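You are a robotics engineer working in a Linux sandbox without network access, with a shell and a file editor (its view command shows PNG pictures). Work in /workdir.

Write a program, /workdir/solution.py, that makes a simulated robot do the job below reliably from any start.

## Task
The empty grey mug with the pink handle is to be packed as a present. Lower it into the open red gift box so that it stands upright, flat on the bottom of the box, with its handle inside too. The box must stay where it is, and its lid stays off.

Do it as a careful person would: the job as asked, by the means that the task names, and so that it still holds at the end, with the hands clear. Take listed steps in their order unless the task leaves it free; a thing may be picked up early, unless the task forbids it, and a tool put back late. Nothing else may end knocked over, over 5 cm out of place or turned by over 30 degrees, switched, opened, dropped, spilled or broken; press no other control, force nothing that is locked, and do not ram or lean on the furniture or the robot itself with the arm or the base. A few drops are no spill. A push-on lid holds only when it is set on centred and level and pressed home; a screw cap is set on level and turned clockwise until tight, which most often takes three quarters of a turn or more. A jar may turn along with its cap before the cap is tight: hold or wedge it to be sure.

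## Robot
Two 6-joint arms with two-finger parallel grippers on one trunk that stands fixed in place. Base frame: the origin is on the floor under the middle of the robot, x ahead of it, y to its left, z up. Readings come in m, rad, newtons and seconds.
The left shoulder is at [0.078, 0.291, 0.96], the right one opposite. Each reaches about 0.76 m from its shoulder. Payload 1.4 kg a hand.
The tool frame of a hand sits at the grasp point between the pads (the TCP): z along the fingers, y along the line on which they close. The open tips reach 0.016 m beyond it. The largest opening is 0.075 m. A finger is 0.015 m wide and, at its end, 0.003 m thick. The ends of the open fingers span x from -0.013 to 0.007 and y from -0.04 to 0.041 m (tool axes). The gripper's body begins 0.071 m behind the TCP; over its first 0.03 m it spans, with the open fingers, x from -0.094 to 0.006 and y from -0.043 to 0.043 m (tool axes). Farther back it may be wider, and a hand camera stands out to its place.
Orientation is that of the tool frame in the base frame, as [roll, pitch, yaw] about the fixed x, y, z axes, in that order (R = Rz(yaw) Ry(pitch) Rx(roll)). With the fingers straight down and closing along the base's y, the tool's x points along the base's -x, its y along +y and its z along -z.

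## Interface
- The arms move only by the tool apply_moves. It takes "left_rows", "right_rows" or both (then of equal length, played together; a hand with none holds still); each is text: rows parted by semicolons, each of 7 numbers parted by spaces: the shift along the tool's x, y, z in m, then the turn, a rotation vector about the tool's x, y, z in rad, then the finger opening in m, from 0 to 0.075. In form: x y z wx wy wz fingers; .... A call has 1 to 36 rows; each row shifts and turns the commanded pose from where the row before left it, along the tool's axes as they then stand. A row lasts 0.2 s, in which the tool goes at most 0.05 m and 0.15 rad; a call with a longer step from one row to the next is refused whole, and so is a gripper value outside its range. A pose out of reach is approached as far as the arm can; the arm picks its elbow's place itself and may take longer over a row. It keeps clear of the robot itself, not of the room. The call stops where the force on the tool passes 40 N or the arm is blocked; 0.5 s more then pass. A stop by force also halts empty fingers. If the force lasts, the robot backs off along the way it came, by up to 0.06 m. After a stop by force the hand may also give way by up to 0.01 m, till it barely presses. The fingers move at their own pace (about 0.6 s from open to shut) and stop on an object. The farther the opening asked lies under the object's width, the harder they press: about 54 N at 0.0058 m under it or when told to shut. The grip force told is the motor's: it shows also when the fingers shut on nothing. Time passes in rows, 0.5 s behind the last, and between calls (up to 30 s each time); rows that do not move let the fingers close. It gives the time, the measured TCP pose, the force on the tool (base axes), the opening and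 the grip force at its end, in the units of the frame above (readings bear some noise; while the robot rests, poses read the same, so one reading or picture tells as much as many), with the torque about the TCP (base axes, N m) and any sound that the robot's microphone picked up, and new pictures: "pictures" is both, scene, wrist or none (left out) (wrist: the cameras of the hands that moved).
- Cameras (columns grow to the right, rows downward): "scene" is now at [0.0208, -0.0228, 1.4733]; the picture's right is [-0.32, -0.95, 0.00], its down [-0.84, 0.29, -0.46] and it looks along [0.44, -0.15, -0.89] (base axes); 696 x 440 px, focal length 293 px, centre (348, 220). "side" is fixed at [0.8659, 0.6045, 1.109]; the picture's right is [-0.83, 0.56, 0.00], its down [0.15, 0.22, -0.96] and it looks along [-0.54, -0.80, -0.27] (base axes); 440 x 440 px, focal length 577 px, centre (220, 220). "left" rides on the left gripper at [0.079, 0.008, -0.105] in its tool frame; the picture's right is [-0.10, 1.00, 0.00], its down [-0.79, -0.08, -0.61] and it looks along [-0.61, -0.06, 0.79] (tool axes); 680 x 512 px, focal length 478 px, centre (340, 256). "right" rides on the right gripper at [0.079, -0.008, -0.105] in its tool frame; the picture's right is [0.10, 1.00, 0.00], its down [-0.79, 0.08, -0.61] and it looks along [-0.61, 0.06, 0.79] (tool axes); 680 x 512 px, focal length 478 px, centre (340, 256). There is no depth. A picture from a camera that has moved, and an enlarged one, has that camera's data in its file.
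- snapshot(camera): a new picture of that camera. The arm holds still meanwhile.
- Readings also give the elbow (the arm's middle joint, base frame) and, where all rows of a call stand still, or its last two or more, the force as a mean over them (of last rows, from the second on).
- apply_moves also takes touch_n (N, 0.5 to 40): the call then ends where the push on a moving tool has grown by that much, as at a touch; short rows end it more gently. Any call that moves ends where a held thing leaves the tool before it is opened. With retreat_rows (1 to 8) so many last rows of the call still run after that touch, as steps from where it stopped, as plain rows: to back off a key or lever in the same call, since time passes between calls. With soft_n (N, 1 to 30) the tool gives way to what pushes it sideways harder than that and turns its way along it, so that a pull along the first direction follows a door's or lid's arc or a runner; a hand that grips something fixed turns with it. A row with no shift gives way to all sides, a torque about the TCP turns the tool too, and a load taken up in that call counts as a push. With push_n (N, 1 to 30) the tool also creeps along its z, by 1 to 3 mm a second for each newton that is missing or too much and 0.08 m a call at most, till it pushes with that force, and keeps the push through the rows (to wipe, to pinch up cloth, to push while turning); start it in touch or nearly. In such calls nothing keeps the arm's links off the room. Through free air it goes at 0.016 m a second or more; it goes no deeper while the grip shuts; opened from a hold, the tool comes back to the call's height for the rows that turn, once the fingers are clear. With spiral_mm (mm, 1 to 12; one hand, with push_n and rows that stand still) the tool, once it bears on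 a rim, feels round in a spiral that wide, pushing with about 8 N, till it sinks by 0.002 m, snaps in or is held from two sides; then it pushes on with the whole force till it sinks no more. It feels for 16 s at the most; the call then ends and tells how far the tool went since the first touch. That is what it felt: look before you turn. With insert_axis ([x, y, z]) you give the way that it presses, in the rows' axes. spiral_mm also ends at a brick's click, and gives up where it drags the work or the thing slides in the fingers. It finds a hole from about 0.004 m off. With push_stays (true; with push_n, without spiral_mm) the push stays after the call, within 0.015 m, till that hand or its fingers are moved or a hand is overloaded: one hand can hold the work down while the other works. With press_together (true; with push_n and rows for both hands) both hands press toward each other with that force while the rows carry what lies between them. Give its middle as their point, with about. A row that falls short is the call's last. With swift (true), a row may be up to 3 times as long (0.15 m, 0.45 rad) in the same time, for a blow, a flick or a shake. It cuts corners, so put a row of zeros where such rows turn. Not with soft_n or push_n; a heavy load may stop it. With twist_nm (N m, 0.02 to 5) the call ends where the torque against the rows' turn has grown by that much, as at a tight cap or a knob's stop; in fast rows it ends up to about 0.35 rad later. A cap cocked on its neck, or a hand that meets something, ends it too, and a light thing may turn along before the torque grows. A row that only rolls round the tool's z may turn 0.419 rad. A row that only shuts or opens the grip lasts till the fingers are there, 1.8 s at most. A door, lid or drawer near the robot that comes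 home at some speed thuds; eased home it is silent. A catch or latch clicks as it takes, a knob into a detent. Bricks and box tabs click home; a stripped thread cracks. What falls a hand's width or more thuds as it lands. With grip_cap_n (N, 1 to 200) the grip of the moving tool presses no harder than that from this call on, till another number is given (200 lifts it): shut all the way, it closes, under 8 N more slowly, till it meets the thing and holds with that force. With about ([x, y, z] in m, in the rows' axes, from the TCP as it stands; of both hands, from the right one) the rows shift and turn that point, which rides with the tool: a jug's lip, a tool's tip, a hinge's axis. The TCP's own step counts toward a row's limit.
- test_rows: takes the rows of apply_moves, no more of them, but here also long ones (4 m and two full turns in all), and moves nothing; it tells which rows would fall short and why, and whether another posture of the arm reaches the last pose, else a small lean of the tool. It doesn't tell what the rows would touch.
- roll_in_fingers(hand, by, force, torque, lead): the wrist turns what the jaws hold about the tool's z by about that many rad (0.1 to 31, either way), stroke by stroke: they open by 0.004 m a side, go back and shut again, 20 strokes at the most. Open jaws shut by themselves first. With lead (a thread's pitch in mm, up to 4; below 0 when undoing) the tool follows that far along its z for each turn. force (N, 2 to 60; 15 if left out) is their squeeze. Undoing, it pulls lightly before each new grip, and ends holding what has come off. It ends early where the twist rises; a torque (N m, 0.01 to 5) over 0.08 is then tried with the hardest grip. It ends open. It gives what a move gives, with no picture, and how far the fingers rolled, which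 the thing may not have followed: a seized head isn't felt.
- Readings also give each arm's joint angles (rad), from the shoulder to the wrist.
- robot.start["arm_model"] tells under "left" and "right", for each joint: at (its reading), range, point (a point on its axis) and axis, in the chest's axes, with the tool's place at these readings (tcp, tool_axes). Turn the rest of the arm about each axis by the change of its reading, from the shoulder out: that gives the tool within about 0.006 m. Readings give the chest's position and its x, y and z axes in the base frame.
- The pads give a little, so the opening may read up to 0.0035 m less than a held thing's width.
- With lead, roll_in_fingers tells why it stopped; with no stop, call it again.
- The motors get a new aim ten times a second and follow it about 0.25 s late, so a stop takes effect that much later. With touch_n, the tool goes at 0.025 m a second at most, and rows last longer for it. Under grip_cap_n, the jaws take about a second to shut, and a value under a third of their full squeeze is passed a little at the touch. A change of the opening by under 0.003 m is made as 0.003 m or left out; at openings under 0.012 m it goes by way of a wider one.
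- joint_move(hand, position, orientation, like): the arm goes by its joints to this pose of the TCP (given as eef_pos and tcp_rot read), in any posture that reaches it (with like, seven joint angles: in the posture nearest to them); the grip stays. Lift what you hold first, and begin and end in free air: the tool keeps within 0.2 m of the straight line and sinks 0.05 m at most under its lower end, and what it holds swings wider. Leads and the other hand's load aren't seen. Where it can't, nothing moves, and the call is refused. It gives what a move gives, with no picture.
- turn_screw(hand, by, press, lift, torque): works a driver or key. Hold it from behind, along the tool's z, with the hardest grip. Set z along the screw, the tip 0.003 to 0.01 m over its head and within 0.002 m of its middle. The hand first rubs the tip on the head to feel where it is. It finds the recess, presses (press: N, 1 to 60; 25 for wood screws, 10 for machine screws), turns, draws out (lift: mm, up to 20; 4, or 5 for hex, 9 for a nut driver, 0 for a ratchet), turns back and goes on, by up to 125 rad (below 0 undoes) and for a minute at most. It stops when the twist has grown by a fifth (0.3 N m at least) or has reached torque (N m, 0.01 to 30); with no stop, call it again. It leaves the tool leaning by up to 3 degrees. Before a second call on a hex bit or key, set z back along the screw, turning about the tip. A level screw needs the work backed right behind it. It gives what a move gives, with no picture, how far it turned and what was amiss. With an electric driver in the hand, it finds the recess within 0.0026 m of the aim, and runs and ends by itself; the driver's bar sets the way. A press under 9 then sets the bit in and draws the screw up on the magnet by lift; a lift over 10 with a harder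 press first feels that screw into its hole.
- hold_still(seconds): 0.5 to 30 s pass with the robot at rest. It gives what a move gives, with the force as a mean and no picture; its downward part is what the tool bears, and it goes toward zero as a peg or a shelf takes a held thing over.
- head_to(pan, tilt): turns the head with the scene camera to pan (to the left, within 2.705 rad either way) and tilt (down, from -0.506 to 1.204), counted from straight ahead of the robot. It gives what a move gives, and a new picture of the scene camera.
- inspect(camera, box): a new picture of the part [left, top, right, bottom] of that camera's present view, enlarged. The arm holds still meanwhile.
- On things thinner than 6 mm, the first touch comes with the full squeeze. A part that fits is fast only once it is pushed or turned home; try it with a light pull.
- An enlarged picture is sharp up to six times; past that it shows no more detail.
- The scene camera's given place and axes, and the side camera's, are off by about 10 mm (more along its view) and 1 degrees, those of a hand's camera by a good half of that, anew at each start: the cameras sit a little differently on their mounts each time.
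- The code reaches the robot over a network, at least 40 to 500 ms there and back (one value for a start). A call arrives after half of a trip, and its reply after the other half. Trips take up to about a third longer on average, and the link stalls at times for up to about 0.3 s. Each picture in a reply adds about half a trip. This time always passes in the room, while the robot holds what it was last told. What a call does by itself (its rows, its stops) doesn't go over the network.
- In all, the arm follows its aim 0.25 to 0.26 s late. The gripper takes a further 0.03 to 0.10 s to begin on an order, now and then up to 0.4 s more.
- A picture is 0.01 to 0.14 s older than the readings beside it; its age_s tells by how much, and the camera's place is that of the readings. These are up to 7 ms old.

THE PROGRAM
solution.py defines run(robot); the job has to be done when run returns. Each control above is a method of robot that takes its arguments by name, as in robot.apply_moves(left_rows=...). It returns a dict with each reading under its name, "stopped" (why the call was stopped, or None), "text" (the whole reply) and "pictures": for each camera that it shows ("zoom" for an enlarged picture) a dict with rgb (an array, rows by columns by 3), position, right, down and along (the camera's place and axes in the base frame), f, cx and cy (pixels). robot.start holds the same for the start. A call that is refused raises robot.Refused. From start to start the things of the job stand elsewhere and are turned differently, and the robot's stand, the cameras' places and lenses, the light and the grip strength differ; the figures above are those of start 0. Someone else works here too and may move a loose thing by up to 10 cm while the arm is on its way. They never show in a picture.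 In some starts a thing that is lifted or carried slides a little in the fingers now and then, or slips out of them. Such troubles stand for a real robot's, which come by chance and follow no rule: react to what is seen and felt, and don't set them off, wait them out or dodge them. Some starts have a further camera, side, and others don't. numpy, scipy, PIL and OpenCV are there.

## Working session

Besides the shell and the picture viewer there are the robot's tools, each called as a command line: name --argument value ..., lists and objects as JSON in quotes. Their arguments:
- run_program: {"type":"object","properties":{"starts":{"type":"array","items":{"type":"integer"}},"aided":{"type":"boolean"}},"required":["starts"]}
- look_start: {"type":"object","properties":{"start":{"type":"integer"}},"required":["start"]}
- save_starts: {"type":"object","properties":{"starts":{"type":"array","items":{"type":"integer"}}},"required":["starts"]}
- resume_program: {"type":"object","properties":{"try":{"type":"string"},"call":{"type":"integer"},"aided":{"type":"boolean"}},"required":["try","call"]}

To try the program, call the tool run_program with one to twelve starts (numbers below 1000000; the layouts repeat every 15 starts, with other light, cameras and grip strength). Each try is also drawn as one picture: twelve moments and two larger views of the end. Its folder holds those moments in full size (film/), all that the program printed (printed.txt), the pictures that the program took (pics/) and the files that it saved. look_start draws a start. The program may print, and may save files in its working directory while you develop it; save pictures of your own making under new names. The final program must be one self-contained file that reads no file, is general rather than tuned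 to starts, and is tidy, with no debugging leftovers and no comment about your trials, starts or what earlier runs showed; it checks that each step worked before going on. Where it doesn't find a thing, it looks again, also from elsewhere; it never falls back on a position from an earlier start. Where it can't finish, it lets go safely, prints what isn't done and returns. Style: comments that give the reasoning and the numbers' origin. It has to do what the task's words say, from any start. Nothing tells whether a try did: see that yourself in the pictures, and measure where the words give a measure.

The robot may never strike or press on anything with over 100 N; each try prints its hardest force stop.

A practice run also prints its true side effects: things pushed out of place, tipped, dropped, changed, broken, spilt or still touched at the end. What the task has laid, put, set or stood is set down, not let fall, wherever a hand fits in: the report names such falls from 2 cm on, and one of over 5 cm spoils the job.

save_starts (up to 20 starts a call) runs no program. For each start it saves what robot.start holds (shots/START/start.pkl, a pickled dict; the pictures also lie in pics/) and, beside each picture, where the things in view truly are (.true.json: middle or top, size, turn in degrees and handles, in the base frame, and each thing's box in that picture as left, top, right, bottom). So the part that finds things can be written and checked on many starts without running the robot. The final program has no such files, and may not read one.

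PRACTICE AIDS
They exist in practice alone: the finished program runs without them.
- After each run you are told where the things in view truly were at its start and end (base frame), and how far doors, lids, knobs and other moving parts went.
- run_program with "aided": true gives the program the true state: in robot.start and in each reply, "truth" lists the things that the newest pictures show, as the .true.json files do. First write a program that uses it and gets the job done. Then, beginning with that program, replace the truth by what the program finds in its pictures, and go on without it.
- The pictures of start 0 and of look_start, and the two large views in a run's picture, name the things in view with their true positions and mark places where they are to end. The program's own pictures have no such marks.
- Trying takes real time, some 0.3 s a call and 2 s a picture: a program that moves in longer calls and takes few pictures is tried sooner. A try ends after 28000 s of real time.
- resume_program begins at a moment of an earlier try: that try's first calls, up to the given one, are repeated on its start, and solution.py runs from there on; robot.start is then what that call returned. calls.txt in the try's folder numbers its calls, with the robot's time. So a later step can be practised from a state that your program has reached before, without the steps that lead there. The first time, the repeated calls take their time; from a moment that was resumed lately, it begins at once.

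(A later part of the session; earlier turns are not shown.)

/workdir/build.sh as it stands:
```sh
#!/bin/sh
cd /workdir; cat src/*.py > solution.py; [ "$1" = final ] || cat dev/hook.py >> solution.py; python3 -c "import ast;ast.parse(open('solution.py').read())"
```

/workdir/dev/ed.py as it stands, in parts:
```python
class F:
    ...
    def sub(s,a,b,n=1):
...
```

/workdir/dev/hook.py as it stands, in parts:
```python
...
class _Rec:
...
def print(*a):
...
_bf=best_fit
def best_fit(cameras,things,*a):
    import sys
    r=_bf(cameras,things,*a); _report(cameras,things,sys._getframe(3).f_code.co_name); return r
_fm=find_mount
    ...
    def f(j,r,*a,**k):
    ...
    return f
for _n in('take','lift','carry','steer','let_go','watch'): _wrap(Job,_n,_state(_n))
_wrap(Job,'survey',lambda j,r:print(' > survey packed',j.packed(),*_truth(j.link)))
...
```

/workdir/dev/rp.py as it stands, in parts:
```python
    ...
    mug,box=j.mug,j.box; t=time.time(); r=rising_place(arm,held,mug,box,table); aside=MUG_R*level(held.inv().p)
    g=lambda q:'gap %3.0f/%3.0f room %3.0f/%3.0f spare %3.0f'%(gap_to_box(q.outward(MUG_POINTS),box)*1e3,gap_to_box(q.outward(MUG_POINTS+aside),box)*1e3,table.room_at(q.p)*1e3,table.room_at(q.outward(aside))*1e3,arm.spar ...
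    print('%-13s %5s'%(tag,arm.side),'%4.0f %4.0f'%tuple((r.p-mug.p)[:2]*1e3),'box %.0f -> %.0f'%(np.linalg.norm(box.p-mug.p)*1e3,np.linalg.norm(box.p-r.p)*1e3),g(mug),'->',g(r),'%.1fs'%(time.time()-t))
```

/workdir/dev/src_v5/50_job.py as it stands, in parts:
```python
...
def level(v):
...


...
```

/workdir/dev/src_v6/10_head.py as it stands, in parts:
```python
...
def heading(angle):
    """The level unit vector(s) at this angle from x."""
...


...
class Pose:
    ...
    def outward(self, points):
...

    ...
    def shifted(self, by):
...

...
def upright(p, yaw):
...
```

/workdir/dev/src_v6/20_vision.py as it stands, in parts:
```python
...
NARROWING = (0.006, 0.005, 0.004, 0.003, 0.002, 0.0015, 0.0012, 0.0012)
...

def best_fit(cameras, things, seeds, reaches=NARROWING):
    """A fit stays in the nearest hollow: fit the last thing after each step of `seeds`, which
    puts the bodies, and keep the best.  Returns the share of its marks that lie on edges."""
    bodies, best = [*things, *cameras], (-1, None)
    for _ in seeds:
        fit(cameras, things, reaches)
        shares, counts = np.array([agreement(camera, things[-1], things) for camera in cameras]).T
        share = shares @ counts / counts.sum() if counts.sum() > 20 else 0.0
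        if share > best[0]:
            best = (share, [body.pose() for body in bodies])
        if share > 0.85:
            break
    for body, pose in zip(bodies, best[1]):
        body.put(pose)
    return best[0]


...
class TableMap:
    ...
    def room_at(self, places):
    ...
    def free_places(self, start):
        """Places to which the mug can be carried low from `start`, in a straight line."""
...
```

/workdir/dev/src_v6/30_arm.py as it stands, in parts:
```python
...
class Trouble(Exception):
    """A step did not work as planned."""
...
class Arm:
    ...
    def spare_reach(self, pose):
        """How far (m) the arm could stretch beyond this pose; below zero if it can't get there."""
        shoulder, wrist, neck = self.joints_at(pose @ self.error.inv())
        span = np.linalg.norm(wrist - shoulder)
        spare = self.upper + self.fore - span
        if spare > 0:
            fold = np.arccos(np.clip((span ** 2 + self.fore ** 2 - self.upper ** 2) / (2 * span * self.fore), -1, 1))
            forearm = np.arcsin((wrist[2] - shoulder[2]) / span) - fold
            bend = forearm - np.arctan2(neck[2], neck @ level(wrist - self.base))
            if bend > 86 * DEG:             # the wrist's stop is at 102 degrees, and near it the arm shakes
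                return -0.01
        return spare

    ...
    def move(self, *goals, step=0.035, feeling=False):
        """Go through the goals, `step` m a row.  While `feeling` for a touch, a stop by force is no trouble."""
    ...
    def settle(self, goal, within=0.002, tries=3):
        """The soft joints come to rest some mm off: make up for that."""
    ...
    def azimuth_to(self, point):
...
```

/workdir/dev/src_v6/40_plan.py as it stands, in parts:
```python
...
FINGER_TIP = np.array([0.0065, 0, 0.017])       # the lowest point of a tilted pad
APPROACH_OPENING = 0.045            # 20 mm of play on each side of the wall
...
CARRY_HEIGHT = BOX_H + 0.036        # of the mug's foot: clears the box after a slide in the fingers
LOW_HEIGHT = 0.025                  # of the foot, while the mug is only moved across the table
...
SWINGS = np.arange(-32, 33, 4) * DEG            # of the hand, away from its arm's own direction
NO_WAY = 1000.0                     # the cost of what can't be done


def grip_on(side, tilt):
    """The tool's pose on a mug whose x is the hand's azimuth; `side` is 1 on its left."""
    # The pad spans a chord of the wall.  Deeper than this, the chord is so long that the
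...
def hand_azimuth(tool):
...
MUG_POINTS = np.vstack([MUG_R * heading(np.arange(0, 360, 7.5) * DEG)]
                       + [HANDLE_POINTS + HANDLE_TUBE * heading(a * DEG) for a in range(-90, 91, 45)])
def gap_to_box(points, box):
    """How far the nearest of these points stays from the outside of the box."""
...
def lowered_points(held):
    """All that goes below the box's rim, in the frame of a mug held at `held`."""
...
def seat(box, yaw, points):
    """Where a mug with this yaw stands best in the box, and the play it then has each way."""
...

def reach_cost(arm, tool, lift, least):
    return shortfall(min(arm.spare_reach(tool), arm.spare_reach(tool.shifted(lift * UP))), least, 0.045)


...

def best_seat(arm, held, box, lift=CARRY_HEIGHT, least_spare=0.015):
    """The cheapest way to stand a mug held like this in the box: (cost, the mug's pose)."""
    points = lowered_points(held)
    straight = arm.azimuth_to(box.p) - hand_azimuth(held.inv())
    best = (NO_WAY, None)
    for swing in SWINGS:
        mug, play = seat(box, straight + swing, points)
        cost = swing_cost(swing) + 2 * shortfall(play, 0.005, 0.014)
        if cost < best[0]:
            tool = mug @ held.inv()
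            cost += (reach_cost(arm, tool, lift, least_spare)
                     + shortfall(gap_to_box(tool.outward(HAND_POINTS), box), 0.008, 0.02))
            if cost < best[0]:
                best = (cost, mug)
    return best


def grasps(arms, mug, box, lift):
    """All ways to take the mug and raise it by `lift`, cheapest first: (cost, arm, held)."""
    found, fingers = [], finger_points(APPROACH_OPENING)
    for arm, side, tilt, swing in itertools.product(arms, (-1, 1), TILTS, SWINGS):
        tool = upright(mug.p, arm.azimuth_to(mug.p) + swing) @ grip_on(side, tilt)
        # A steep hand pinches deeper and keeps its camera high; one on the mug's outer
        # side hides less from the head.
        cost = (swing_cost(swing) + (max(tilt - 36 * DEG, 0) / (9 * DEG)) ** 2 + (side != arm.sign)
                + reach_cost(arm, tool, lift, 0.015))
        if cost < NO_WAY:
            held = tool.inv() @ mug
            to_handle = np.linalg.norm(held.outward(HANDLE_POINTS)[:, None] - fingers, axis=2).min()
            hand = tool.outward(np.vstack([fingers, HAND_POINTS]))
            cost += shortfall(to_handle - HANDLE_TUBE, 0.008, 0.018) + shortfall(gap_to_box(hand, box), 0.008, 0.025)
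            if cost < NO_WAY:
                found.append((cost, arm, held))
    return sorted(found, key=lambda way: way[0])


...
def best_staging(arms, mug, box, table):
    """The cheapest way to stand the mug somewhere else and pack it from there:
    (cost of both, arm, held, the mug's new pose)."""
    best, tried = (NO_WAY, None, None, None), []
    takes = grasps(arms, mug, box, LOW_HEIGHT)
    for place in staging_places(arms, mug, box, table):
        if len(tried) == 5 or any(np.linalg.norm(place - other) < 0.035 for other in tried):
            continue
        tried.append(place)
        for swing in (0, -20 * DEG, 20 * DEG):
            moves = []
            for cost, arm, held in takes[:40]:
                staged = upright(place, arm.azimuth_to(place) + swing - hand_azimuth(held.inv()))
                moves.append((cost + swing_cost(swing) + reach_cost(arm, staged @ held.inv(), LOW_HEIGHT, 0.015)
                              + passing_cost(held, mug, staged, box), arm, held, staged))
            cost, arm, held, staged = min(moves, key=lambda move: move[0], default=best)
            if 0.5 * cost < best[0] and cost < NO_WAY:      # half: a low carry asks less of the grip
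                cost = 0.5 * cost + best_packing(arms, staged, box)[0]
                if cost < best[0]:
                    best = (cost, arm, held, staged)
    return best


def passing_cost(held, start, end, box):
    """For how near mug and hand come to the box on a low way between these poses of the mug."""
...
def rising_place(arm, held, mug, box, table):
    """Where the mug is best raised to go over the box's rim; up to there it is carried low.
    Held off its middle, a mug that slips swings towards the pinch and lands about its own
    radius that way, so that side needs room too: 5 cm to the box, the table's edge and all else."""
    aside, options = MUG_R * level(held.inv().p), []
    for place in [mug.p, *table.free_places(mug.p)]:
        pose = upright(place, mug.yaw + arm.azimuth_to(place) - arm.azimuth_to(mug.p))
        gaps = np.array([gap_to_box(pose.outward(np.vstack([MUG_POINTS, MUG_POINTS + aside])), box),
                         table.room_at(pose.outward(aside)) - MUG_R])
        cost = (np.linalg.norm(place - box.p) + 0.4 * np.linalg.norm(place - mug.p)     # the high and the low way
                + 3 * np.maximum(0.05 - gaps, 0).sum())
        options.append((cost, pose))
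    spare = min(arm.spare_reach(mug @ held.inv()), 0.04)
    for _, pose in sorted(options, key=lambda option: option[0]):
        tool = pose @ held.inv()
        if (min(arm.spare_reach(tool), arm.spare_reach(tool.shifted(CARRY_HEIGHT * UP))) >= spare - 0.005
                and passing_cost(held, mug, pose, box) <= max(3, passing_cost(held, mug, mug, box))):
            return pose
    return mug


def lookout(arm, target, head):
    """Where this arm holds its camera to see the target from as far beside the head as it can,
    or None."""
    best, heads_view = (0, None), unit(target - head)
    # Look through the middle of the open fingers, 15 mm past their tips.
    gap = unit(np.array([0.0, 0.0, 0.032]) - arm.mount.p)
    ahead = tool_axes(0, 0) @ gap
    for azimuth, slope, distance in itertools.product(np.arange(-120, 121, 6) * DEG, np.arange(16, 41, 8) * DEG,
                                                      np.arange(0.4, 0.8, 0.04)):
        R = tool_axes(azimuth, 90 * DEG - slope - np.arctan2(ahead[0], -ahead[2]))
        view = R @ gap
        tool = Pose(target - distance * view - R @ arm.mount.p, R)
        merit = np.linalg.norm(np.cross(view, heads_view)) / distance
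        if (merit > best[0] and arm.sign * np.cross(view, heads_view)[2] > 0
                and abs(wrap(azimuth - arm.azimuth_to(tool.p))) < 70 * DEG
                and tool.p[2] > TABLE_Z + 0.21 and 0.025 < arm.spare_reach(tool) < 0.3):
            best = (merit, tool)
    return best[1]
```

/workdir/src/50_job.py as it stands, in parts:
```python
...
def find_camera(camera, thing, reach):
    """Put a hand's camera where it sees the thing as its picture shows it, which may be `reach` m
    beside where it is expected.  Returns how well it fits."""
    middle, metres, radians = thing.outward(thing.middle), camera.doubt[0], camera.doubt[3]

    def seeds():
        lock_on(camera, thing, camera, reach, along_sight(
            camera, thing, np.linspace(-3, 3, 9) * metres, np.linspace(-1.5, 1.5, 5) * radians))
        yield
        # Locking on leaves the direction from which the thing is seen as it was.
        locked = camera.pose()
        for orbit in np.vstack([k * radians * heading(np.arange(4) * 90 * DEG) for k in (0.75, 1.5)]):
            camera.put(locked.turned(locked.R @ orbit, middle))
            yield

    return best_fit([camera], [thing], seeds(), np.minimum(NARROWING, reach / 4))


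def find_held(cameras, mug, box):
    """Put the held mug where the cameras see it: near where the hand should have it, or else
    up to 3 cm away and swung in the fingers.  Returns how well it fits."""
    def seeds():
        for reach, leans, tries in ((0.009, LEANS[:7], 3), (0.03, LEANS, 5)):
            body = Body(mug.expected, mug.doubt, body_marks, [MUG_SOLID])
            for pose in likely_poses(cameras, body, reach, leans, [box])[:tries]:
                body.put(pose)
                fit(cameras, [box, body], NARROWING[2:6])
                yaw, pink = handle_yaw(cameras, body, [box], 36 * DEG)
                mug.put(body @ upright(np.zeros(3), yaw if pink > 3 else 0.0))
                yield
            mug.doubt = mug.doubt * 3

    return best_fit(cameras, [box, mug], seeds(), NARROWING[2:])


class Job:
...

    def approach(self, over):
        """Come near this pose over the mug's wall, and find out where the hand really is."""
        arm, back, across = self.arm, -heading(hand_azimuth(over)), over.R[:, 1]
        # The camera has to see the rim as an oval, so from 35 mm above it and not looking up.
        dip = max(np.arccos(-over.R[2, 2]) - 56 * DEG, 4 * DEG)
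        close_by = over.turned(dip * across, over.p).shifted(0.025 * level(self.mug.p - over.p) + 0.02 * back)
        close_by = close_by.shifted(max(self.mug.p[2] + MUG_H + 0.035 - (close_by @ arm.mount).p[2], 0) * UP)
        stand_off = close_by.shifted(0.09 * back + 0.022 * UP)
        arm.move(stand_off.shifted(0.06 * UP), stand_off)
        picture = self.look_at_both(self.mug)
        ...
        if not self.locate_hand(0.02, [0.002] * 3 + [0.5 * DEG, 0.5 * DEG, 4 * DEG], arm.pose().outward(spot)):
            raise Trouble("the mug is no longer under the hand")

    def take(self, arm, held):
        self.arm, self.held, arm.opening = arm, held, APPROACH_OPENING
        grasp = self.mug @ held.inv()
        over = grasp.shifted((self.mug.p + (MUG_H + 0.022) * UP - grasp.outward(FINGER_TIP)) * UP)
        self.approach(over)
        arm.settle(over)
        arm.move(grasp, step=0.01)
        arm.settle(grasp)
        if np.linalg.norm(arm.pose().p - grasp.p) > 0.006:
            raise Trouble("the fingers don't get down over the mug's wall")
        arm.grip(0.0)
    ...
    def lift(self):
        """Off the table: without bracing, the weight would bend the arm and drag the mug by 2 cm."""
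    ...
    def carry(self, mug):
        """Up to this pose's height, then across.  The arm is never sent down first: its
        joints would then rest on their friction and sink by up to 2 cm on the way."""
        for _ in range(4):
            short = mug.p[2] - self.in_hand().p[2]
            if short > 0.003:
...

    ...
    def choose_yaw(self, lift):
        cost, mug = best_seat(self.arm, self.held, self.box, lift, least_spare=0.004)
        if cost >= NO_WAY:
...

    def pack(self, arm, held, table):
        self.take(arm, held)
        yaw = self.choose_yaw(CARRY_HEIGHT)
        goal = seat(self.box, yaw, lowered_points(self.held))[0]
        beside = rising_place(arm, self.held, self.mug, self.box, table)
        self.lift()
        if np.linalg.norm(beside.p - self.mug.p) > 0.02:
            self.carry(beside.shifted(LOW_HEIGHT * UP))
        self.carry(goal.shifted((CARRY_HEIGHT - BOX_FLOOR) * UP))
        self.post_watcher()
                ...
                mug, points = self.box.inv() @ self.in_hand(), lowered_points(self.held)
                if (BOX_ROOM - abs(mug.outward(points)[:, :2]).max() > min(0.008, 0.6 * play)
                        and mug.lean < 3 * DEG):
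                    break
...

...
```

```bash
cd /workdir && cat dev/ed.py && cat > /tmp/e.py <<'E'
import sys; sys.path.insert(0,'dev')
from ed import F
with F('src/20_vision.py') as f:
    f.sub('''def best_fit(cameras, things, seeds, reaches=NARROWING):
    """A fit stays in the nearest hollow: fit the last thing after each step of `seeds`, which
    puts the bodies, and keep the best.  Returns the share of its marks that lie on edges."""''',
'''def best_fit(cameras, things, seeds, reaches, fewest):
    """A fit stays in the nearest hollow: fit the last thing after each step of `seeds`, which
    puts the bodies, and keep the best that shows more than the `fewest` marks.  Returns the
    share of its marks that lie on edges."""''')
    f.sub("if counts.sum() > 20 else 0.0","if counts.sum() > fewest else 0.0")
with F('src/30_arm.py') as f:
    f.sub("            if bend > 86 * DEG:             # the wrist's stop is at 102 degrees, and near it the arm shakes",
          "            if bend > 86 * DEG:             # the wrist's stop is at 102 degrees; keep room for corrections")
with F('src/40_plan.py') as f:
    f.sub('''NO_WAY = 1000.0                     # the cost of what can't be done
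''','''NO_WAY = 1000.0                     # the cost of what can't be done
# At full stretch the arm shakes and sinks as it moves.  A plan keeps more reach in hand than
# is asked once the hand's true place is known, so that a small surprise doesn't overthrow it.
PLANNED_SPARE, LEAST_SPARE = 0.016, 0.008
''')
    f.sub("def reach_cost(arm, tool, lift, least):","def reach_cost(arm, tool, lift, least=PLANNED_SPARE):")
    f.sub("def best_seat(arm, held, box, lift=CARRY_HEIGHT, least_spare=0.015):","def best_seat(arm, held, box, lift=CARRY_HEIGHT, least_spare=PLANNED_SPARE):")
    f.sub("+ reach_cost(arm, tool, lift, 0.015))","+ reach_cost(arm, tool, lift))")
    f.sub("reach_cost(arm, staged @ held.inv(), LOW_HEIGHT, 0.015)","reach_cost(arm, staged @ held.inv(), LOW_HEIGHT)")
    f.sub('''    aside, options = MUG_R * level(held.inv().p), []
    for place in [mug.p, *table.free_places(mug.p)]:
        pose = upright(place, mug.yaw + arm.azimuth_to(place) - arm.azimuth_to(mug.p))
        gaps = np.array([gap_to_box(pose.outward(np.vstack([MUG_POINTS, MUG_POINTS + aside])), box),
                         table.room_at(pose.outward(aside)) - MUG_R])
        cost = (np.linalg.norm(place - box.p) + 0.4 * np.linalg.norm(place - mug.p)     # the high and the low way
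                + 3 * np.maximum(0.05 - gaps, 0).sum())
        options.append((cost, pose))
    spare = min(arm.spare_reach(mug @ held.inv()), 0.04)
    for _, pose in sorted(options, key=lambda option: option[0]):
        tool = pose @ held.inv()
        if (min(arm.spare_reach(tool), arm.spare_reach(tool.shifted(CARRY_HEIGHT * UP))) >= spare - 0.005
                and passing_cost(held, mug, pose, box) <= max(3, passing_cost(held, mug, mug, box))):
            return pose
    return mug
''','''    aside, best = MUG_R * level(held.inv().p), (NO_WAY, None)
    for place in [mug.p, *table.free_places(mug.p)]:
        pose = upright(place, mug.yaw + arm.azimuth_to(place) - arm.azimuth_to(mug.p))
        gaps = np.array([gap_to_box(pose.outward(np.vstack([MUG_POINTS, MUG_POINTS + aside])), box),
                         table.room_at(pose.outward(aside)) - MUG_R])
        # A centimetre costs 1 on the high way, 0.4 on the low way, and 3 where room is missing.
        cost = 100 * (np.linalg.norm(place - box.p) + 0.4 * np.linalg.norm(place - mug.p)
                      + 3 * np.maximum(0.05 - gaps, 0).sum())
        if cost < best[0]:
            cost += 2 * reach_cost(arm, pose @ held.inv(), CARRY_HEIGHT, LEAST_SPARE)
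            cost += 0 if place is mug.p else 2 * passing_cost(held, mug, pose, box)
            if cost < best[0]:
                best = (cost, pose)
    if best[1] is None:
        raise Trouble("held like this, the mug can't be raised over the box's rim")
    return best[1]
''')
    f.sub("and tool.p[2] > TABLE_Z + 0.21 and 0.025 < arm.spare_reach(tool) < 0.3):","and tool.p[2] > TABLE_Z + 0.21 and 0.045 < arm.spare_reach(tool) < 0.3):")
with F('src/50_job.py') as f:
    f.sub("    return best_fit([camera], [thing], seeds(), np.minimum(NARROWING, reach / 4))",
"""    # Mug and box show about 100 marks; a fit that has lost the mug's rim shows under 40.
    return best_fit([camera], [thing], seeds(), np.minimum(NARROWING, reach / 4), fewest=60)""")
    f.sub("    return best_fit(cameras, [box, mug], seeds(), NARROWING[2:])","    return best_fit(cameras, [box, mug], seeds(), NARROWING[2:], fewest=20)")
    f.sub('''    def approach(self, over):
        """Come near this pose over the mug's wall, and find out where the hand really is."""
        arm, back, across = self.arm, -heading(hand_azimuth(over)), over.R[:, 1]
''','''    def grasp_poses(self):
        """The tool's pose on the mug's wall, and just over it."""
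        grasp = self.mug @ self.held.inv()
        return grasp, grasp.shifted((self.mug.p + (MUG_H + 0.022) * UP - grasp.outward(FINGER_TIP)) * UP)

    def approach(self, arm, held):
        """Come near the mug's wall for this grip, and find out where the hand really is."""
        self.arm, self.held, arm.opening = arm, held, APPROACH_OPENING
        over = self.grasp_poses()[1]
        back, across = -heading(hand_azimuth(over)), over.R[:, 1]
''')
    f.sub('''            raise Trouble("the mug is no longer under the hand")

    def take(self, arm, held):
        self.arm, self.held, arm.opening = arm, held, APPROACH_OPENING
        grasp = self.mug @ held.inv()
        over = grasp.shifted((self.mug.p + (MUG_H + 0.022) * UP - grasp.outward(FINGER_TIP)) * UP)
        self.approach(over)
        arm.settle(over)
        arm.move(grasp, step=0.01)
        arm.settle(grasp)
        if np.linalg.norm(arm.pose().p - grasp.p) > 0.006:
            raise Trouble''','''            raise Trouble("the mug is no longer under the hand")
        if arm.spare_reach(over) < LEAST_SPARE:
            raise Trouble("the arm doesn't reach the mug for this grip")

    def take(self):
        arm, (grasp, over) = self.arm, self.grasp_poses()
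        arm.settle(over)
        arm.move(grasp, step=0.01)
        arm.settle(grasp, tries=4)
        if arm.pose().p[2] - grasp.p[2] > 0.006 or np.linalg.norm(arm.pose().p - grasp.p) > 0.011:
            raise Trouble''')
    f.sub("best_seat(self.arm, self.held, self.box, lift, least_spare=0.004)","best_seat(self.arm, self.held, self.box, lift, LEAST_SPARE)")
    f.sub('''        self.take(arm, held)
        yaw = self.choose_yaw(CARRY_HEIGHT)
        goal = seat(self.box, yaw, lowered_points(self.held))[0]
        beside = rising_place(arm, self.held, self.mug, self.box, table)
        self.lift()
        if np.linalg.norm(beside.p - self.mug.p) > 0.02:
            self.carry(beside.shifted(LOW_HEIGHT * UP))
''','''        self.approach(arm, held)
        yaw = self.choose_yaw(CARRY_HEIGHT)
        beside = rising_place(arm, held, self.mug, self.box, table)
        self.take()
        self.lift()
        if np.linalg.norm(beside.p - self.mug.p) > 0.01:
            self.carry(beside.shifted(LOW_HEIGHT * UP))
        goal = seat(self.box, yaw, lowered_points(self.held))[0]
''')
    f.sub('''            for _ in range(4):
                goal, play = seat''','''            for leeway in (1, 1, 1.5, 2):   # a half-hidden mug measures less well: then less must do
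                goal, play = seat''')
    f.sub('''> min(0.008, 0.6 * play)
                        and mug.lean < 3 * DEG):''','''> min(0.008, 0.6 * play) / leeway
                        and mug.lean < 3 * DEG * leeway):''')
    f.sub('''        self.take(arm, held)
        self.lift()
        self.carry(staged''','''        self.approach(arm, held)
        if reach_cost(arm, staged @ held.inv(), LOW_HEIGHT, LEAST_SPARE) >= NO_WAY:
            raise Trouble("held like this, the mug doesn't get to a better place")
        self.take()
        self.lift()
        self.carry(staged''')
with F('dev/hook.py') as f:
    f.sub("for _n in('take','lift',","for _n in('approach','take','lift',")
    f.sub('''def best_fit(cameras,things,*a):
    import sys
    r=_bf(cameras,things,*a);''','''def best_fit(cameras,things,*a,**k):
    import sys
    r=_bf(cameras,things,*a,**k);''')
    f.sub("arm.spare_reach(q@held.inv())*1e3)\n    print(' > rise","arm.spare_reach((q@held.inv()).shifted(CARRY_HEIGHT*UP))*1e3)\n    print(' > rise")
E
python3 /tmp/e.py && sed -i 's/arm.spare_reach(q@held.inv())\*1e3/arm.spare_reach((q@held.inv()).shifted(CARRY_HEIGHT*UP))*1e3/' dev/rp.py && ./build.sh && python3 dev/rp.py '01[34]_start[3456][0-8]' 2>&1 | cut -c1-150
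```

```text
class F:
    def __init__(s,p): s.p='/workdir/'+p; s.s=open(s.p).read()
    def sub(s,a,b,n=1):
        assert a in s.s,a
        s.s=s.s.replace(a,b) if n==0 else s.s.replace(a,b,n); return s
    def cut(s,a,b,new):
        i=s.s.index(a); j=s.s.index(b,i) if b else len(s.s); s.s=s.s[:i]+new+s.s[j:]; return s
    def __enter__(s): return s
    def __exit__(s,t,*a):
        if t is None: open(s.p,'w').write(s.s)
0   left d 0.40 ang 57 spare 54  right d 0.40 ang 64 spare 71
1   left d 0.44 ang 61 spare 73  right d 0.40 ang 61 spare 73
2   left d 0.44 ang 55 spare 51  right d 0.40 ang 59 spare 89
3   left d 0.52 ang 39 spare 52  right d 0.40 ang 58 spare 76
4   left d 0.44 ang 55 spare 55  right d 0.40 ang 55 spare 72
5   left d 0.44 ang 56 spare 66  right d 0.40 ang 58 spare 58
6   left d 0.44 ang 58 spare 81  right d 0.40 ang 61 spare 94
7   left d 0.44 ang 65 spare 48  right d 0.40 ang 62 spare 130
8   left d 0.40 ang 59 spare 50  right d 0.40 ang 62 spare 121
9   left d 0.44 ang 58 spare 69  right d 0.40 ang 60 spare 86
10   left d 0.44 ang 51 spare 46  right d 0.44 ang 59 spare 80
11   left d 0.40 ang 56 spare 53  right d 0.40 ang 62 spare 48
12   left d 0.44 ang 58 spare 50  right d 0.40 ang 61 spare 68
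13   left d 0.44 ang 56 spare 63  right d 0.40 ang 63 spare 72
14   left d 0.44 ang 56 spare 61  right d 0.40 ang 63 spare 112
013_start32:c5 right  105 -180 box 364 -> 160 gap 232/259 room  55/ 24 spare  43 -> gap  52/ 88 room  93/129 spare  62 0.0s
013_start33:c5 right   45 -135 box 379 -> 238 gap 211/171 room  56/ 84 spare  48 -> gap  83/ 51 room 102/105 spare  57 0.0s
013_start35:c5 right   30  -45 box 211 -> 162 gap 103/137 room  87/ 63 spare  35 -> gap  57/ 92 room 117/ 96 spare  35 0.0s
013_start37:c5 right   30 -135 box 315 -> 178 gap 184/223 room  80/ 51 spare  42 -> gap  52/ 93 room 108/ 87 spare 100 0.0s
013_start41:c5  left  105    0 box 193 -> 200 gap  49/  9 room  63/ 75 spare 133 -> gap  90/ 50 room  80/115 spare  44 0.0s
013_start42:c5 right   15  -15 box 177 -> 160 gap  71/104 room  81/ 60 spare  42 -> gap  55/ 90 room  97/ 78 spare  37 0.0s
013_start43:c5 right    0    0 box 229 -> 229 gap  84/ 52 room  81/102 spare  38 -> gap  84/ 52 room  81/102 spare  38 0.0s
013_start43:c53 right  -15   30 box 187 -> 217 gap  50/ 15 room  93/105 spare  35 -> gap  84/ 44 room  78/ 90 spare  33 0.0s
013_start47:c5 right  105 -180 box 364 -> 159 gap 232/260 room  55/ 24 spare  42 -> gap  51/ 87 room  93/129 spare  60 0.0s
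013_start48:c5 right   45 -135 box 378 -> 237 gap 210/170 room  55/ 84 spare  46 -> gap  85/ 51 room  99/105 spare  59 0.0s
013_start52:c5 right   30 -135 box 315 -> 177 gap 183/223 room  81/ 52 spare  41 -> gap  53/ 93 room 105/ 87 spare 103 0.0s
014_start43:c5 right    0    0 box 229 -> 229 gap  84/ 52 room  81/100 spare  38 -> gap  84/ 52 room  81/100 spare  38 0.0s
014_start53:c5 right  -30   30 box 164 -> 191 gap  23/ 49 room 147/126 spare  39 -> gap  50/ 90 room 117/ 93 spare  43 0.0s
014_start53:c25  left   15  -15 box 175 -> 169 gap  49/ 85 room 129/110 spare  64 -> gap  52/ 89 room 111/105 spare  46 0.0s
014_start54:c5 right  -15   15 box 194 -> 211 gap  53/ 16 room 102/117 spare  35 -> gap  72/ 35 room  87/102 spare  38 0.0s
014_start54:c14 right    0    0 box 192 -> 192 gap  18/  7 room 153/142 spare  24 -> gap  18/  7 room 153/142 spare  24 0.1s
014_start55:c39 right    0   15 box 215 -> 228 gap  75/ 35 room  87/114 spare  59 -> gap  84/ 44 room  87/114 spare  52 0.0s
014_start56:c5  left  105    0 box 193 -> 200 gap  50/ 10 room  63/ 75 spare 135 -> gap  91/ 51 room  82/115 spare  46 0.0s
014_start57:c5 right   30  -30 box 177 -> 146 gap  71/103 room  81/ 57 spare  40 -> gap  41/ 75 room 111/ 90 spare  29 0.0s
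014_start57:c17 right    0  -75 box 237 -> 162 gap 131/162 room 120/ 90 spare  27 -> gap  56/ 89 room 120/ 96 spare  62 0.0s
014_start57:c52 right    0    0 box 142 -> 142 gap  37/ 72 room  96/ 79 spare  40 -> gap  37/ 72 room  96/ 79 spare  40 0.0s
014_start58:c5 right    0    0 box 229 -> 229 gap  88/ 52 room  81/ 96 spare  37 -> gap  88/ 52 room  81/ 96 spare  37 0.0s
014_start60:c4  left  -15  -15 box 234 -> 215 gap 105/ 65 room 114/147 spare  82 -> gap  86/ 54 room 129/142 spare  91 0.0s
014_start60:c13 right    0    0 box 139 -> 139 gap  22/ 35 room 132/111 spare  36 -> gap  22/ 35 room 132/111 spare  36 0.0s
014_start60:c31  left  -15   15 box 222 -> 237 gap  58/ 33 room 107/106 spare 125 -> gap  78/ 49 room  93/ 94 spare 142 0.0s
014_start61:c5  left  -75  -30 box 226 -> 182 gap  51/ 85 room  95/ 60 spare  40 -> gap  45/ 62 room  87/ 90 spare  95 0.0s
014_start62:c5 right  105 -180 box 364 -> 160 gap 233/257 room  54/ 21 spare  41 -> gap  52/ 86 room  93/126 spare  68 0.0s
014_start63:c5 right   45 -135 box 378 -> 238 gap 210/170 room  57/ 84 spare  55 -> gap  83/ 50 room 102/102 spare  63 0.0s
014_start63:c17 right   15 -135 box 457 -> 322 gap 242/210 room  96/123 spare  40 -> gap 138/110 room 112/102 spare  87 0.0s
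```

resume_program --try "020_start211" --call 39 --aided true

```text
start 211: the program ran to its end; ended at 134 s after 72 calls; force stops 0; side effects: none; picture: runs/029_start211/film.png
truly, at the start (base frame, m): mug middle [0.667, 0.09, 0.8], turned -133.0 degrees; gift box top [0.592, -0.109, 0.754], turned -150.0 degrees; gift box middle [0.592, -0.109, 0.798], turned -150.0 degrees; pen pot middle [0.64, -0.355, 0.799], turned -90.0 degrees
truly, at the end (base frame, m): mug middle [0.597, -0.118, 0.804], turned -133.0 degrees; gift box top [0.592, -0.109, 0.754], turned -150.0 degrees
truly, parts that move: stapler arm turns from 0 (shut) to 9 (open) degrees: -0 at the start, -0 to -0 on the way, -0 at the end; ink pad lid turns from 0 (shut) to 180 (open) degrees: 180 at the start, 180 to 180 on the way, 180 at the end
Done: the mug stands in the box, handle inside, and the hands are clear.
calls 72 cpu 10
```

```bash
cd /workdir && grep -v '^fit' runs/029_start211/detail.txt | grep -v "steer\|watch" | cut -c1-230
```

```text
 > survey packed False ('mug', [0.603, 0.051, 0.8], -132.0, 0, 0.75)
 > plan cost 10.5 right side 1 tilt 56 swing 4 handle -151 play 10.6
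 > approach c11 t61 mug [571.0, 23.0, 791.0] inbox [79.5, 116.6, 41.9] yaw -145 lean 3.6 w 45.1 Fz 1.4 spare 30 TRUE mug [603.0, 51.0] y-132 tilt 0 foot 0 box [592.0, -109.0] y-150 clear -118
 > rise at [-15.0, -15.0] to box 174 -> 158 gap 23/64 room 100/81 spare -7 -> gap 18/58 room 87/66 spare 13
 > take c16 t67 mug [586.0, 54.0, 750.0] inbox [107.6, 137.0, 0.8] yaw -143 lean 0.0 w 8.3 Fz 1.2 spare 26 TRUE mug [602.0, 52.0] y-132 tilt 1 foot -1 box [592.0, -109.0] y-150 clear -120
 > lift c17 t69 mug [582.0, 53.0, 755.0] inbox [103.1, 137.6, 5.2] yaw -143 lean 1.6 w 7.7 Fz -4.4 spare 23 TRUE mug [599.0, 53.0] y-130 tilt 2 foot -2 box [592.0, -109.0] y-150 clear -123
 > carry c19 t71 mug [572.0, 42.0, 785.0] inbox [89.8, 133.5, 35.0] yaw -143 lean 0.9 w 7.5 Fz -4.8 spare 43 off [1.3, 3.1, 9.2] TRUE mug [584.0, 42.0] y-130 tilt 3 foot 20 box [592.0, -109.0] y-150 clear -121
 > carry c22 t76 mug [565.0, -109.0, 887.0] inbox [8.6, 5.0, 137.4] yaw -142 lean 1.8 w 6.0 Fz -2.7 spare 77 off [-4.9, 4.1, 5.2] TRUE mug [595.0, -104.0] y-124 tilt 12 foot 120 box [592.0, -109.0] y-150 clear -0
 > let_go c66 t119 mug [573.0, -116.0, 793.0] inbox [11.7, -4.6, 43.1] yaw -144 lean 1.1 w 19.7 Fz -2.0 spare 40 TRUE mug [597.0, -118.0] y-133 tilt 0 foot 4 box [592.0, -109.0] y-150 clear 4
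 > survey packed True ('mug', [0.597, -0.118, 0.804], -133.0, 0, 0.754)
Done: the mug stands in the box, handle inside, and the hands are clear.
calls 72 cpu 10
```

```bash
cd /workdir && grep "> watch" runs/029_start211/detail.txt | cut -c1-200; cp -r src dev/src_v7
```

```text
 > watch c28 t83 mug [580.0, -90.0, 889.0] inbox [30.5, 14.5, 139.0] yaw -133 lean 12.1 w 6.0 Fz -2.0 spare 77 TRUE mug [595.0, -104.0] y-124 tilt 12 foot 121 box [592.0, -109.0] y-150 clear -0
 > watch c34 t91 mug [571.0, -119.0, 861.0] inbox [8.2, -6.5, 111.9] yaw -145 lean 4.8 w 6.0 Fz 1.0 spare 39 TRUE mug [592.0, -129.0] y-136 tilt 1 foot 107 box [592.0, -109.0] y-150 clear 4
 > watch c39 t95 mug [580.0, -115.0, 867.0] inbox [18.1, -6.6, 117.9] yaw -143 lean 4.5 w 5.8 Fz -3.6 spare 29 TRUE mug [596.0, -118.0] y-134 tilt 5 foot 112 box [592.0, -109.0] y-150 clear 5
 > watch c43 t98 mug [571.0, -116.0, 866.0] inbox [10.1, -3.2, 116.2] yaw -144 lean 0.4 w 5.8 Fz -0.7 spare 15 TRUE mug [591.0, -120.0] y-135 tilt 0 foot 116 box [592.0, -109.0] y-150 clear 9
 > watch c46 t100 mug [573.0, -114.0, 852.0] inbox [12.3, -3.0, 102.6] yaw -144 lean 0.6 w 5.8 Fz -0.3 spare 20 TRUE mug [593.0, -120.0] y-135 tilt 0 foot 102 box [592.0, -109.0] y-150 clear 8
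 > watch c51 t104 mug [574.0, -118.0, 817.0] inbox [12.2, -6.5, 67.7] yaw -145 lean 1.3 w 5.8 Fz -2.3 spare 36 TRUE mug [594.0, -122.0] y-135 tilt 1 foot 65 box [592.0, -109.0] y-150 clear 8
 > watch c57 t108 mug [571.0, -112.0, 775.0] inbox [12.2, -0.9, 25.9] yaw -144 lean 0.9 w 5.8 Fz -0.8 spare 47 TRUE mug [593.0, -118.0] y-133 tilt 1 foot 23 box [592.0, -109.0] y-150 clear 7
```

run_program --starts '[77,78,79,80,81,82,83,84,85,86,87,88]' --aided true

```text
start 77: the program ran to its end; ended at 105 s after 78 calls; force stops 0; side effects: none; picture: runs/030_start77/film.png
truly, at the start (base frame, m): mug middle [0.475, 0.152, 0.8], turned 71.0 degrees; gift box middle [0.609, -0.204, 0.798], turned -179.0 degrees; box lid middle [0.54, 0.33, 0.776], turned -90.0 degrees; pen pot middle [0.54, -0.501, 0.799], turned -90.0 degrees
truly, at the end (base frame, m): mug middle [0.623, -0.201, 0.804], turned 30.0 degrees; pen pot middle [0.54, -0.501, 0.799], turned -90.0 degrees; box lid middle [0.54, 0.33, 0.776], turned -90.0 degrees
truly, parts that move: stapler arm turns from 0 (shut) to 9 (open) degrees: -0 at the start, -0 to -0 on the way, -0 at the end; ink pad lid turns from 0 (shut) to 180 (open) degrees: 180 at the start, 180 to 180 on the way, 180 at the end; kitchen scale tare button slides from 0 (shut) to 2 (open) mm: -0 at the start, -0 to -0 on the way, -0 at the end; punch button slides from 0 (shut) to 6 (open) mm: -0 at the start, -0 to -0 on the way, -0 at the end
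Starting over: the mug is no longer under the hand.
Done: the mug stands in the box, handle inside, and the hands are clear.
calls 78 cpu 8

start 78: the program ran to its end; ended at 116 s after 78 calls; force stops 0; side effects: none; picture: runs/030_start78/film.png
truly, at the start (base frame, m): mug middle [0.509, -0.052, 0.8], turned -131.0 degrees; gift box middle [0.599, -0.411, 0.798], turned 46.0 degrees; box lid middle [0.59, 0.28, 0.776], turned -90.0 degrees; pen pot middle [0.59, -0.571, 0.799], turned -90.0 degrees
truly, at the end (base frame, m): mug middle [0.6, -0.408, 0.804], turned 162.0 degrees; gift box middle [0.599, -0.411, 0.799], turned 46.0 degrees; pen pot middle [0.59, -0.571, 0.799], turned -90.0 degrees
truly, parts that move: ink pad lid turns from 0 (shut) to 180 (open) degrees: 180 at the start, 180 to 180 on the way, 180 at the end; stapler arm turns from 0 (shut) to 9 (open) degrees: -0 at the start, -0 to -0 on the way, -0 at the end; kitchen scale tare button slides from 0 (shut) to 2 (open) mm: -0 at the start, -0 to -0 on the way, -0 at the end
Starting over: the mug is no longer where it was.
Done: the mug stands in the box, handle inside, and the hands are clear.
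calls 78 cpu 6

start 79: the program ran to its end; ended at 132 s after 106 calls; force stops 0; side effects: none; picture: runs/030_start79/film.png
truly, at the start (base frame, m): mug middle [0.634, 0.052, 0.8], turned -112.0 degrees; gift box middle [0.653, -0.156, 0.798], turned -41.0 degrees; box lid middle [0.64, 0.38, 0.776], turned -90.0 degrees; pen pot middle [0.701, -0.35, 0.799], turned -90.0 degrees
truly, at the end (base frame, m): mug middle [0.653, -0.16, 0.804], turned -103.0 degrees
truly, parts that move: stapler arm turns from 0 (shut) to 9 (open) degrees: -0 at the start, -0 to -0 on the way, -0 at the end; ink pad lid turns from 0 (shut) to 180 (open) degrees: 180 at the start, 180 to 180 on the way, 180 at the end; kitchen scale tare button slides from 0 (shut) to 2 (open) mm: -0 at the start, -0 to -0 on the way, -0 at the end; punch button slides from 0 (shut) to 6 (open) mm: -0 at the start, -0 to -0 on the way, -0 at the end
Done: the mug stands in the box, handle inside, and the hands are clear.
calls 106 cpu 11

start 80: the program ran to its end; ended at 99 s after 69 calls; force stops 0; side effects: none; picture: runs/030_start80/film.png
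truly, at the start (base frame, m): mug middle [0.617, 0.091, 0.8], turned 33.0 degrees; gift box middle [0.643, -0.128, 0.798], turned -88.0 degrees; box lid middle [0.64, 0.33, 0.776], turned -90.0 degrees; pen pot middle [0.688, -0.4, 0.799], turned -90.0 degrees
truly, at the end (base frame, m): mug middle [0.657, -0.124, 0.804], turned 32.0 degrees
truly, parts that move: stapler arm turns from 0 (shut) to 9 (open) degrees: -0 at the start, -0 to -0 on the way, -0 at the end; ink pad lid turns from 0 (shut) to 180 (open) degrees: 180 at the start, 180 to 180 on the way, 180 at the end
Done: the mug stands in the box, handle inside, and the hands are clear.
calls 69 cpu 9

start 81: the program ran to its end; ended at 157 s after 108 calls; force stops 0; side effects: none; picture: runs/030_start81/film.png
truly, at the start (base frame, m): mug middle [0.632, 0.111, 0.8], turned -91.0 degrees; gift box middle [0.581, -0.166, 0.798], turned 164.0 degrees; pen pot middle [0.634, -0.35, 0.799], turned -90.0 degrees; box lid middle [0.59, 0.38, 0.776], turned -90.0 degrees
truly, at the end (base frame, m): mug middle [0.58, -0.164, 0.804], turned 180.0 degrees; box lid middle [0.59, 0.38, 0.776], turned -90.0 degrees
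truly, parts that move: stapler arm turns from 0 (shut) to 9 (open) degrees: -0 at the start, -0 to -0 on the way, -0 at the end; ink pad lid turns from 0 (shut) to 180 (open) degrees: 180 at the start, 180 to 180 on the way, 180 at the end; kitchen scale tare button slides from 0 (shut) to 2 (open) mm: -0 at the start, -0 to -0 on the way, -0 at the end; punch button slides from 0 (shut) to 6 (open) mm: -0 at the start, -0 to -0 on the way, -0 at the end
Done: the mug stands in the box, handle inside, and the hands are clear.
calls 108 cpu 14

start 82: the program ran to its end; ended at 102 s after 73 calls; force stops 0; side effects: none; picture: runs/030_start82/film.png
truly, at the start (base frame, m): mug middle [0.477, 0.16, 0.8], turned 153.0 degrees; gift box middle [0.529, -0.164, 0.798], turned 121.0 degrees; box lid middle [0.54, 0.38, 0.776], turned -90.0 degrees; pen pot middle [0.54, -0.319, 0.799], turned -90.0 degrees
truly, at the end (base frame, m): mug middle [0.533, -0.154, 0.804], turned 148.0 degrees; box lid middle [0.54, 0.38, 0.776], turned -90.0 degrees; pen pot middle [0.54, -0.319, 0.799], turned -90.0 degrees
truly, parts that move: stapler arm turns from 0 (shut) to 9 (open) degrees: -0 at the start, -0 to -0 on the way, -0 at the end; ink pad lid turns from 0 (shut) to 180 (open) degrees: 180 at the start, 180 to 180 on the way, 180 at the end
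Done: the mug stands in the box, handle inside, and the hands are clear.
calls 73 cpu 8

start 83: the program ran to its end; ended at 85 s after 76 calls; force stops 0; side effects: none; picture: runs/030_start83/film.png
truly, at the start (base frame, m): mug middle [0.576, 0.069, 0.8], turned 40.0 degrees; gift box top [0.53, -0.105, 0.754], turned -144.0 degrees; gift box middle [0.53, -0.105, 0.798], turned -144.0 degrees; pen pot middle [0.54, -0.337, 0.799], turned -90.0 degrees; box lid middle [0.54, 0.33, 0.776], turned -90.0 degrees
truly, at the end (base frame, m): mug middle [0.543, -0.104, 0.804], turned 60.0 degrees; pen pot middle [0.54, -0.337, 0.799], turned -90.0 degrees; box lid middle [0.54, 0.33, 0.776], turned -90.0 degrees
truly, parts that move: stapler arm turns from 0 (shut) to 9 (open) degrees: -0 at the start, -0 to -0 on the way, -0 at the end; ink pad lid turns from 0 (shut) to 180 (open) degrees: 180 at the start, 180 to 180 on the way, 180 at the end; kitchen scale tare button slides from 0 (shut) to 2 (open) mm: -0 at the start, -0 to -0 on the way, -0 at the end
Done: the mug stands in the box, handle inside, and the hands are clear.
calls 76 cpu 5

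start 84: the program ran to its end; ended at 112 s after 81 calls; force stops 0; side effects: none; picture: runs/030_start84/film.png
truly, at the start (base frame, m): mug middle [0.557, 0.02, 0.8], turned -127.0 degrees; gift box top [0.595, -0.158, 0.754], turned -137.0 degrees; gift box middle [0.595, -0.158, 0.798], turned -137.0 degrees; pen pot middle [0.625, -0.4, 0.799], turned -90.0 degrees; box lid middle [0.59, 0.33, 0.776], turned -90.0 degrees
truly, at the end (base frame, m): mug middle [0.592, -0.162, 0.804], turned -115.0 degrees; pen pot middle [0.625, -0.4, 0.799], turned -90.0 degrees; box lid middle [0.59, 0.33, 0.776], turned -90.0 degrees
truly, parts that move: ink pad lid turns from 0 (shut) to 180 (open) degrees: 180 at the start, 180 to 180 on the way, 180 at the end; stapler arm turns from 0 (shut) to 9 (open) degrees: -0 at the start, -0 to -0 on the way, -0 at the end; punch button slides from 0 (shut) to 6 (open) mm: -0 at the start, -0 to -0 on the way, -0 at the end
Done: the mug stands in the box, handle inside, and the hands are clear.
calls 81 cpu 5

start 85: the program ran to its end; ended at 212 s after 125 calls; force stops 0; side effects: none; picture: runs/030_start85/film.png
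truly, at the start (base frame, m): mug middle [0.677, 0.061, 0.8], turned -70.0 degrees
truly, at the end (base frame, m): mug middle [0.703, -0.15, 0.804], turned -110.0 degrees
truly, parts that move: stapler arm turns from 0 (shut) to 9 (open) degrees: -0 at the start, -0 to -0 on the way, -0 at the end; ink pad lid turns from 0 (shut) to 180 (open) degrees: 180 at the start, 180 to 180 on the way, 180 at the end; kitchen scale tare button slides from 0 (shut) to 2 (open) mm: -0 at the start, -0 to -0 on the way, -0 at the end; punch button slides from 0 (shut) to 6 (open) mm: -0 at the start, -0 to -0 on the way, -0 at the end
Starting over: the arm doesn't reach the mug for this grip.
Done: the mug stands in the box, handle inside, and the hands are clear.
calls 125 cpu 24

start 86: the program ran to its end; ended at 91 s after 70 calls; force stops 0; side effects: none; picture: runs/030_start86/film.png
truly, at the start (base frame, m): mug middle [0.566, 0.118, 0.8], turned -78.0 degrees; gift box middle [0.6, -0.055, 0.798], turned 69.0 degrees; box lid middle [0.59, 0.28, 0.776], turned -90.0 degrees
truly, at the end (base frame, m): mug middle [0.602, -0.067, 0.804], turned -85.0 degrees; pen pot middle [0.59, -0.377, 0.799], turned -90.0 degrees
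truly, parts that move: stapler arm turns from 0 (shut) to 9 (open) degrees: -0 at the start, -0 to -0 on the way, -0 at the end; ink pad lid turns from 0 (shut) to 180 (open) degrees: 180 at the start, 180 to 180 on the way, 180 at the end
Done: the mug stands in the box, handle inside, and the hands are clear.
calls 70 cpu 5

start 87: the program ran to its end; ended at 104 s after 99 calls; force stops 0; side effects: mug tipped; picture: runs/030_start87/film.png
truly, at the start (base frame, m): mug middle [0.611, 0.026, 0.8], turned 42.0 degrees; gift box middle [0.617, -0.163, 0.798], turned 1.0 degrees; box lid middle [0.64, 0.33, 0.776], turned -90.0 degrees
truly, at the end (base frame, m): mug middle [0.561, 0.098, 0.788], turned 31.0 degrees
truly, parts that move: ink pad lid turns from 0 (shut) to 180 (open) degrees: 180 at the start, 180 to 180 on the way, 180 at the end; stapler arm turns from 0 (shut) to 9 (open) degrees: -0 at the start, -0 to -0 on the way, -0 at the end
Starting over: the right arm was stopped (stopped in row 4 (right hand): the held thing left the tool; the commanded pose is now the measured one).
Starting over: I can't find the mug standing upright.
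Starting over: I can't find the mug standing upright.
Not done: the mug is not packed (I can't find the mug standing upright).
calls 99 cpu 12

start 88: the program ran to its end; ended at 81 s after 63 calls; force stops 0; side effects: none; picture: runs/030_start88/film.png
truly, at the start (base frame, m): mug middle [0.612, 0.029, 0.8], turned -35.0 degrees; gift box top [0.598, -0.191, 0.754], turned 122.0 degrees; gift box middle [0.598, -0.191, 0.798], turned 122.0 degrees; box lid middle [0.64, 0.33, 0.776], turned -90.0 degrees
truly, at the end (base frame, m): mug middle [0.604, -0.197, 0.804], turned -33.0 degrees
truly, parts that move: ink pad lid turns from 0 (shut) to 180 (open) degrees: 180 at the start, 180 to 180 on the way, 180 at the end; stapler arm turns from 0 (shut) to 9 (open) degrees: -0 at the start, -0 to -0 on the way, -0 at the end
Done: the mug stands in the box, handle inside, and the hands are clear.
calls 63 cpu 5
```

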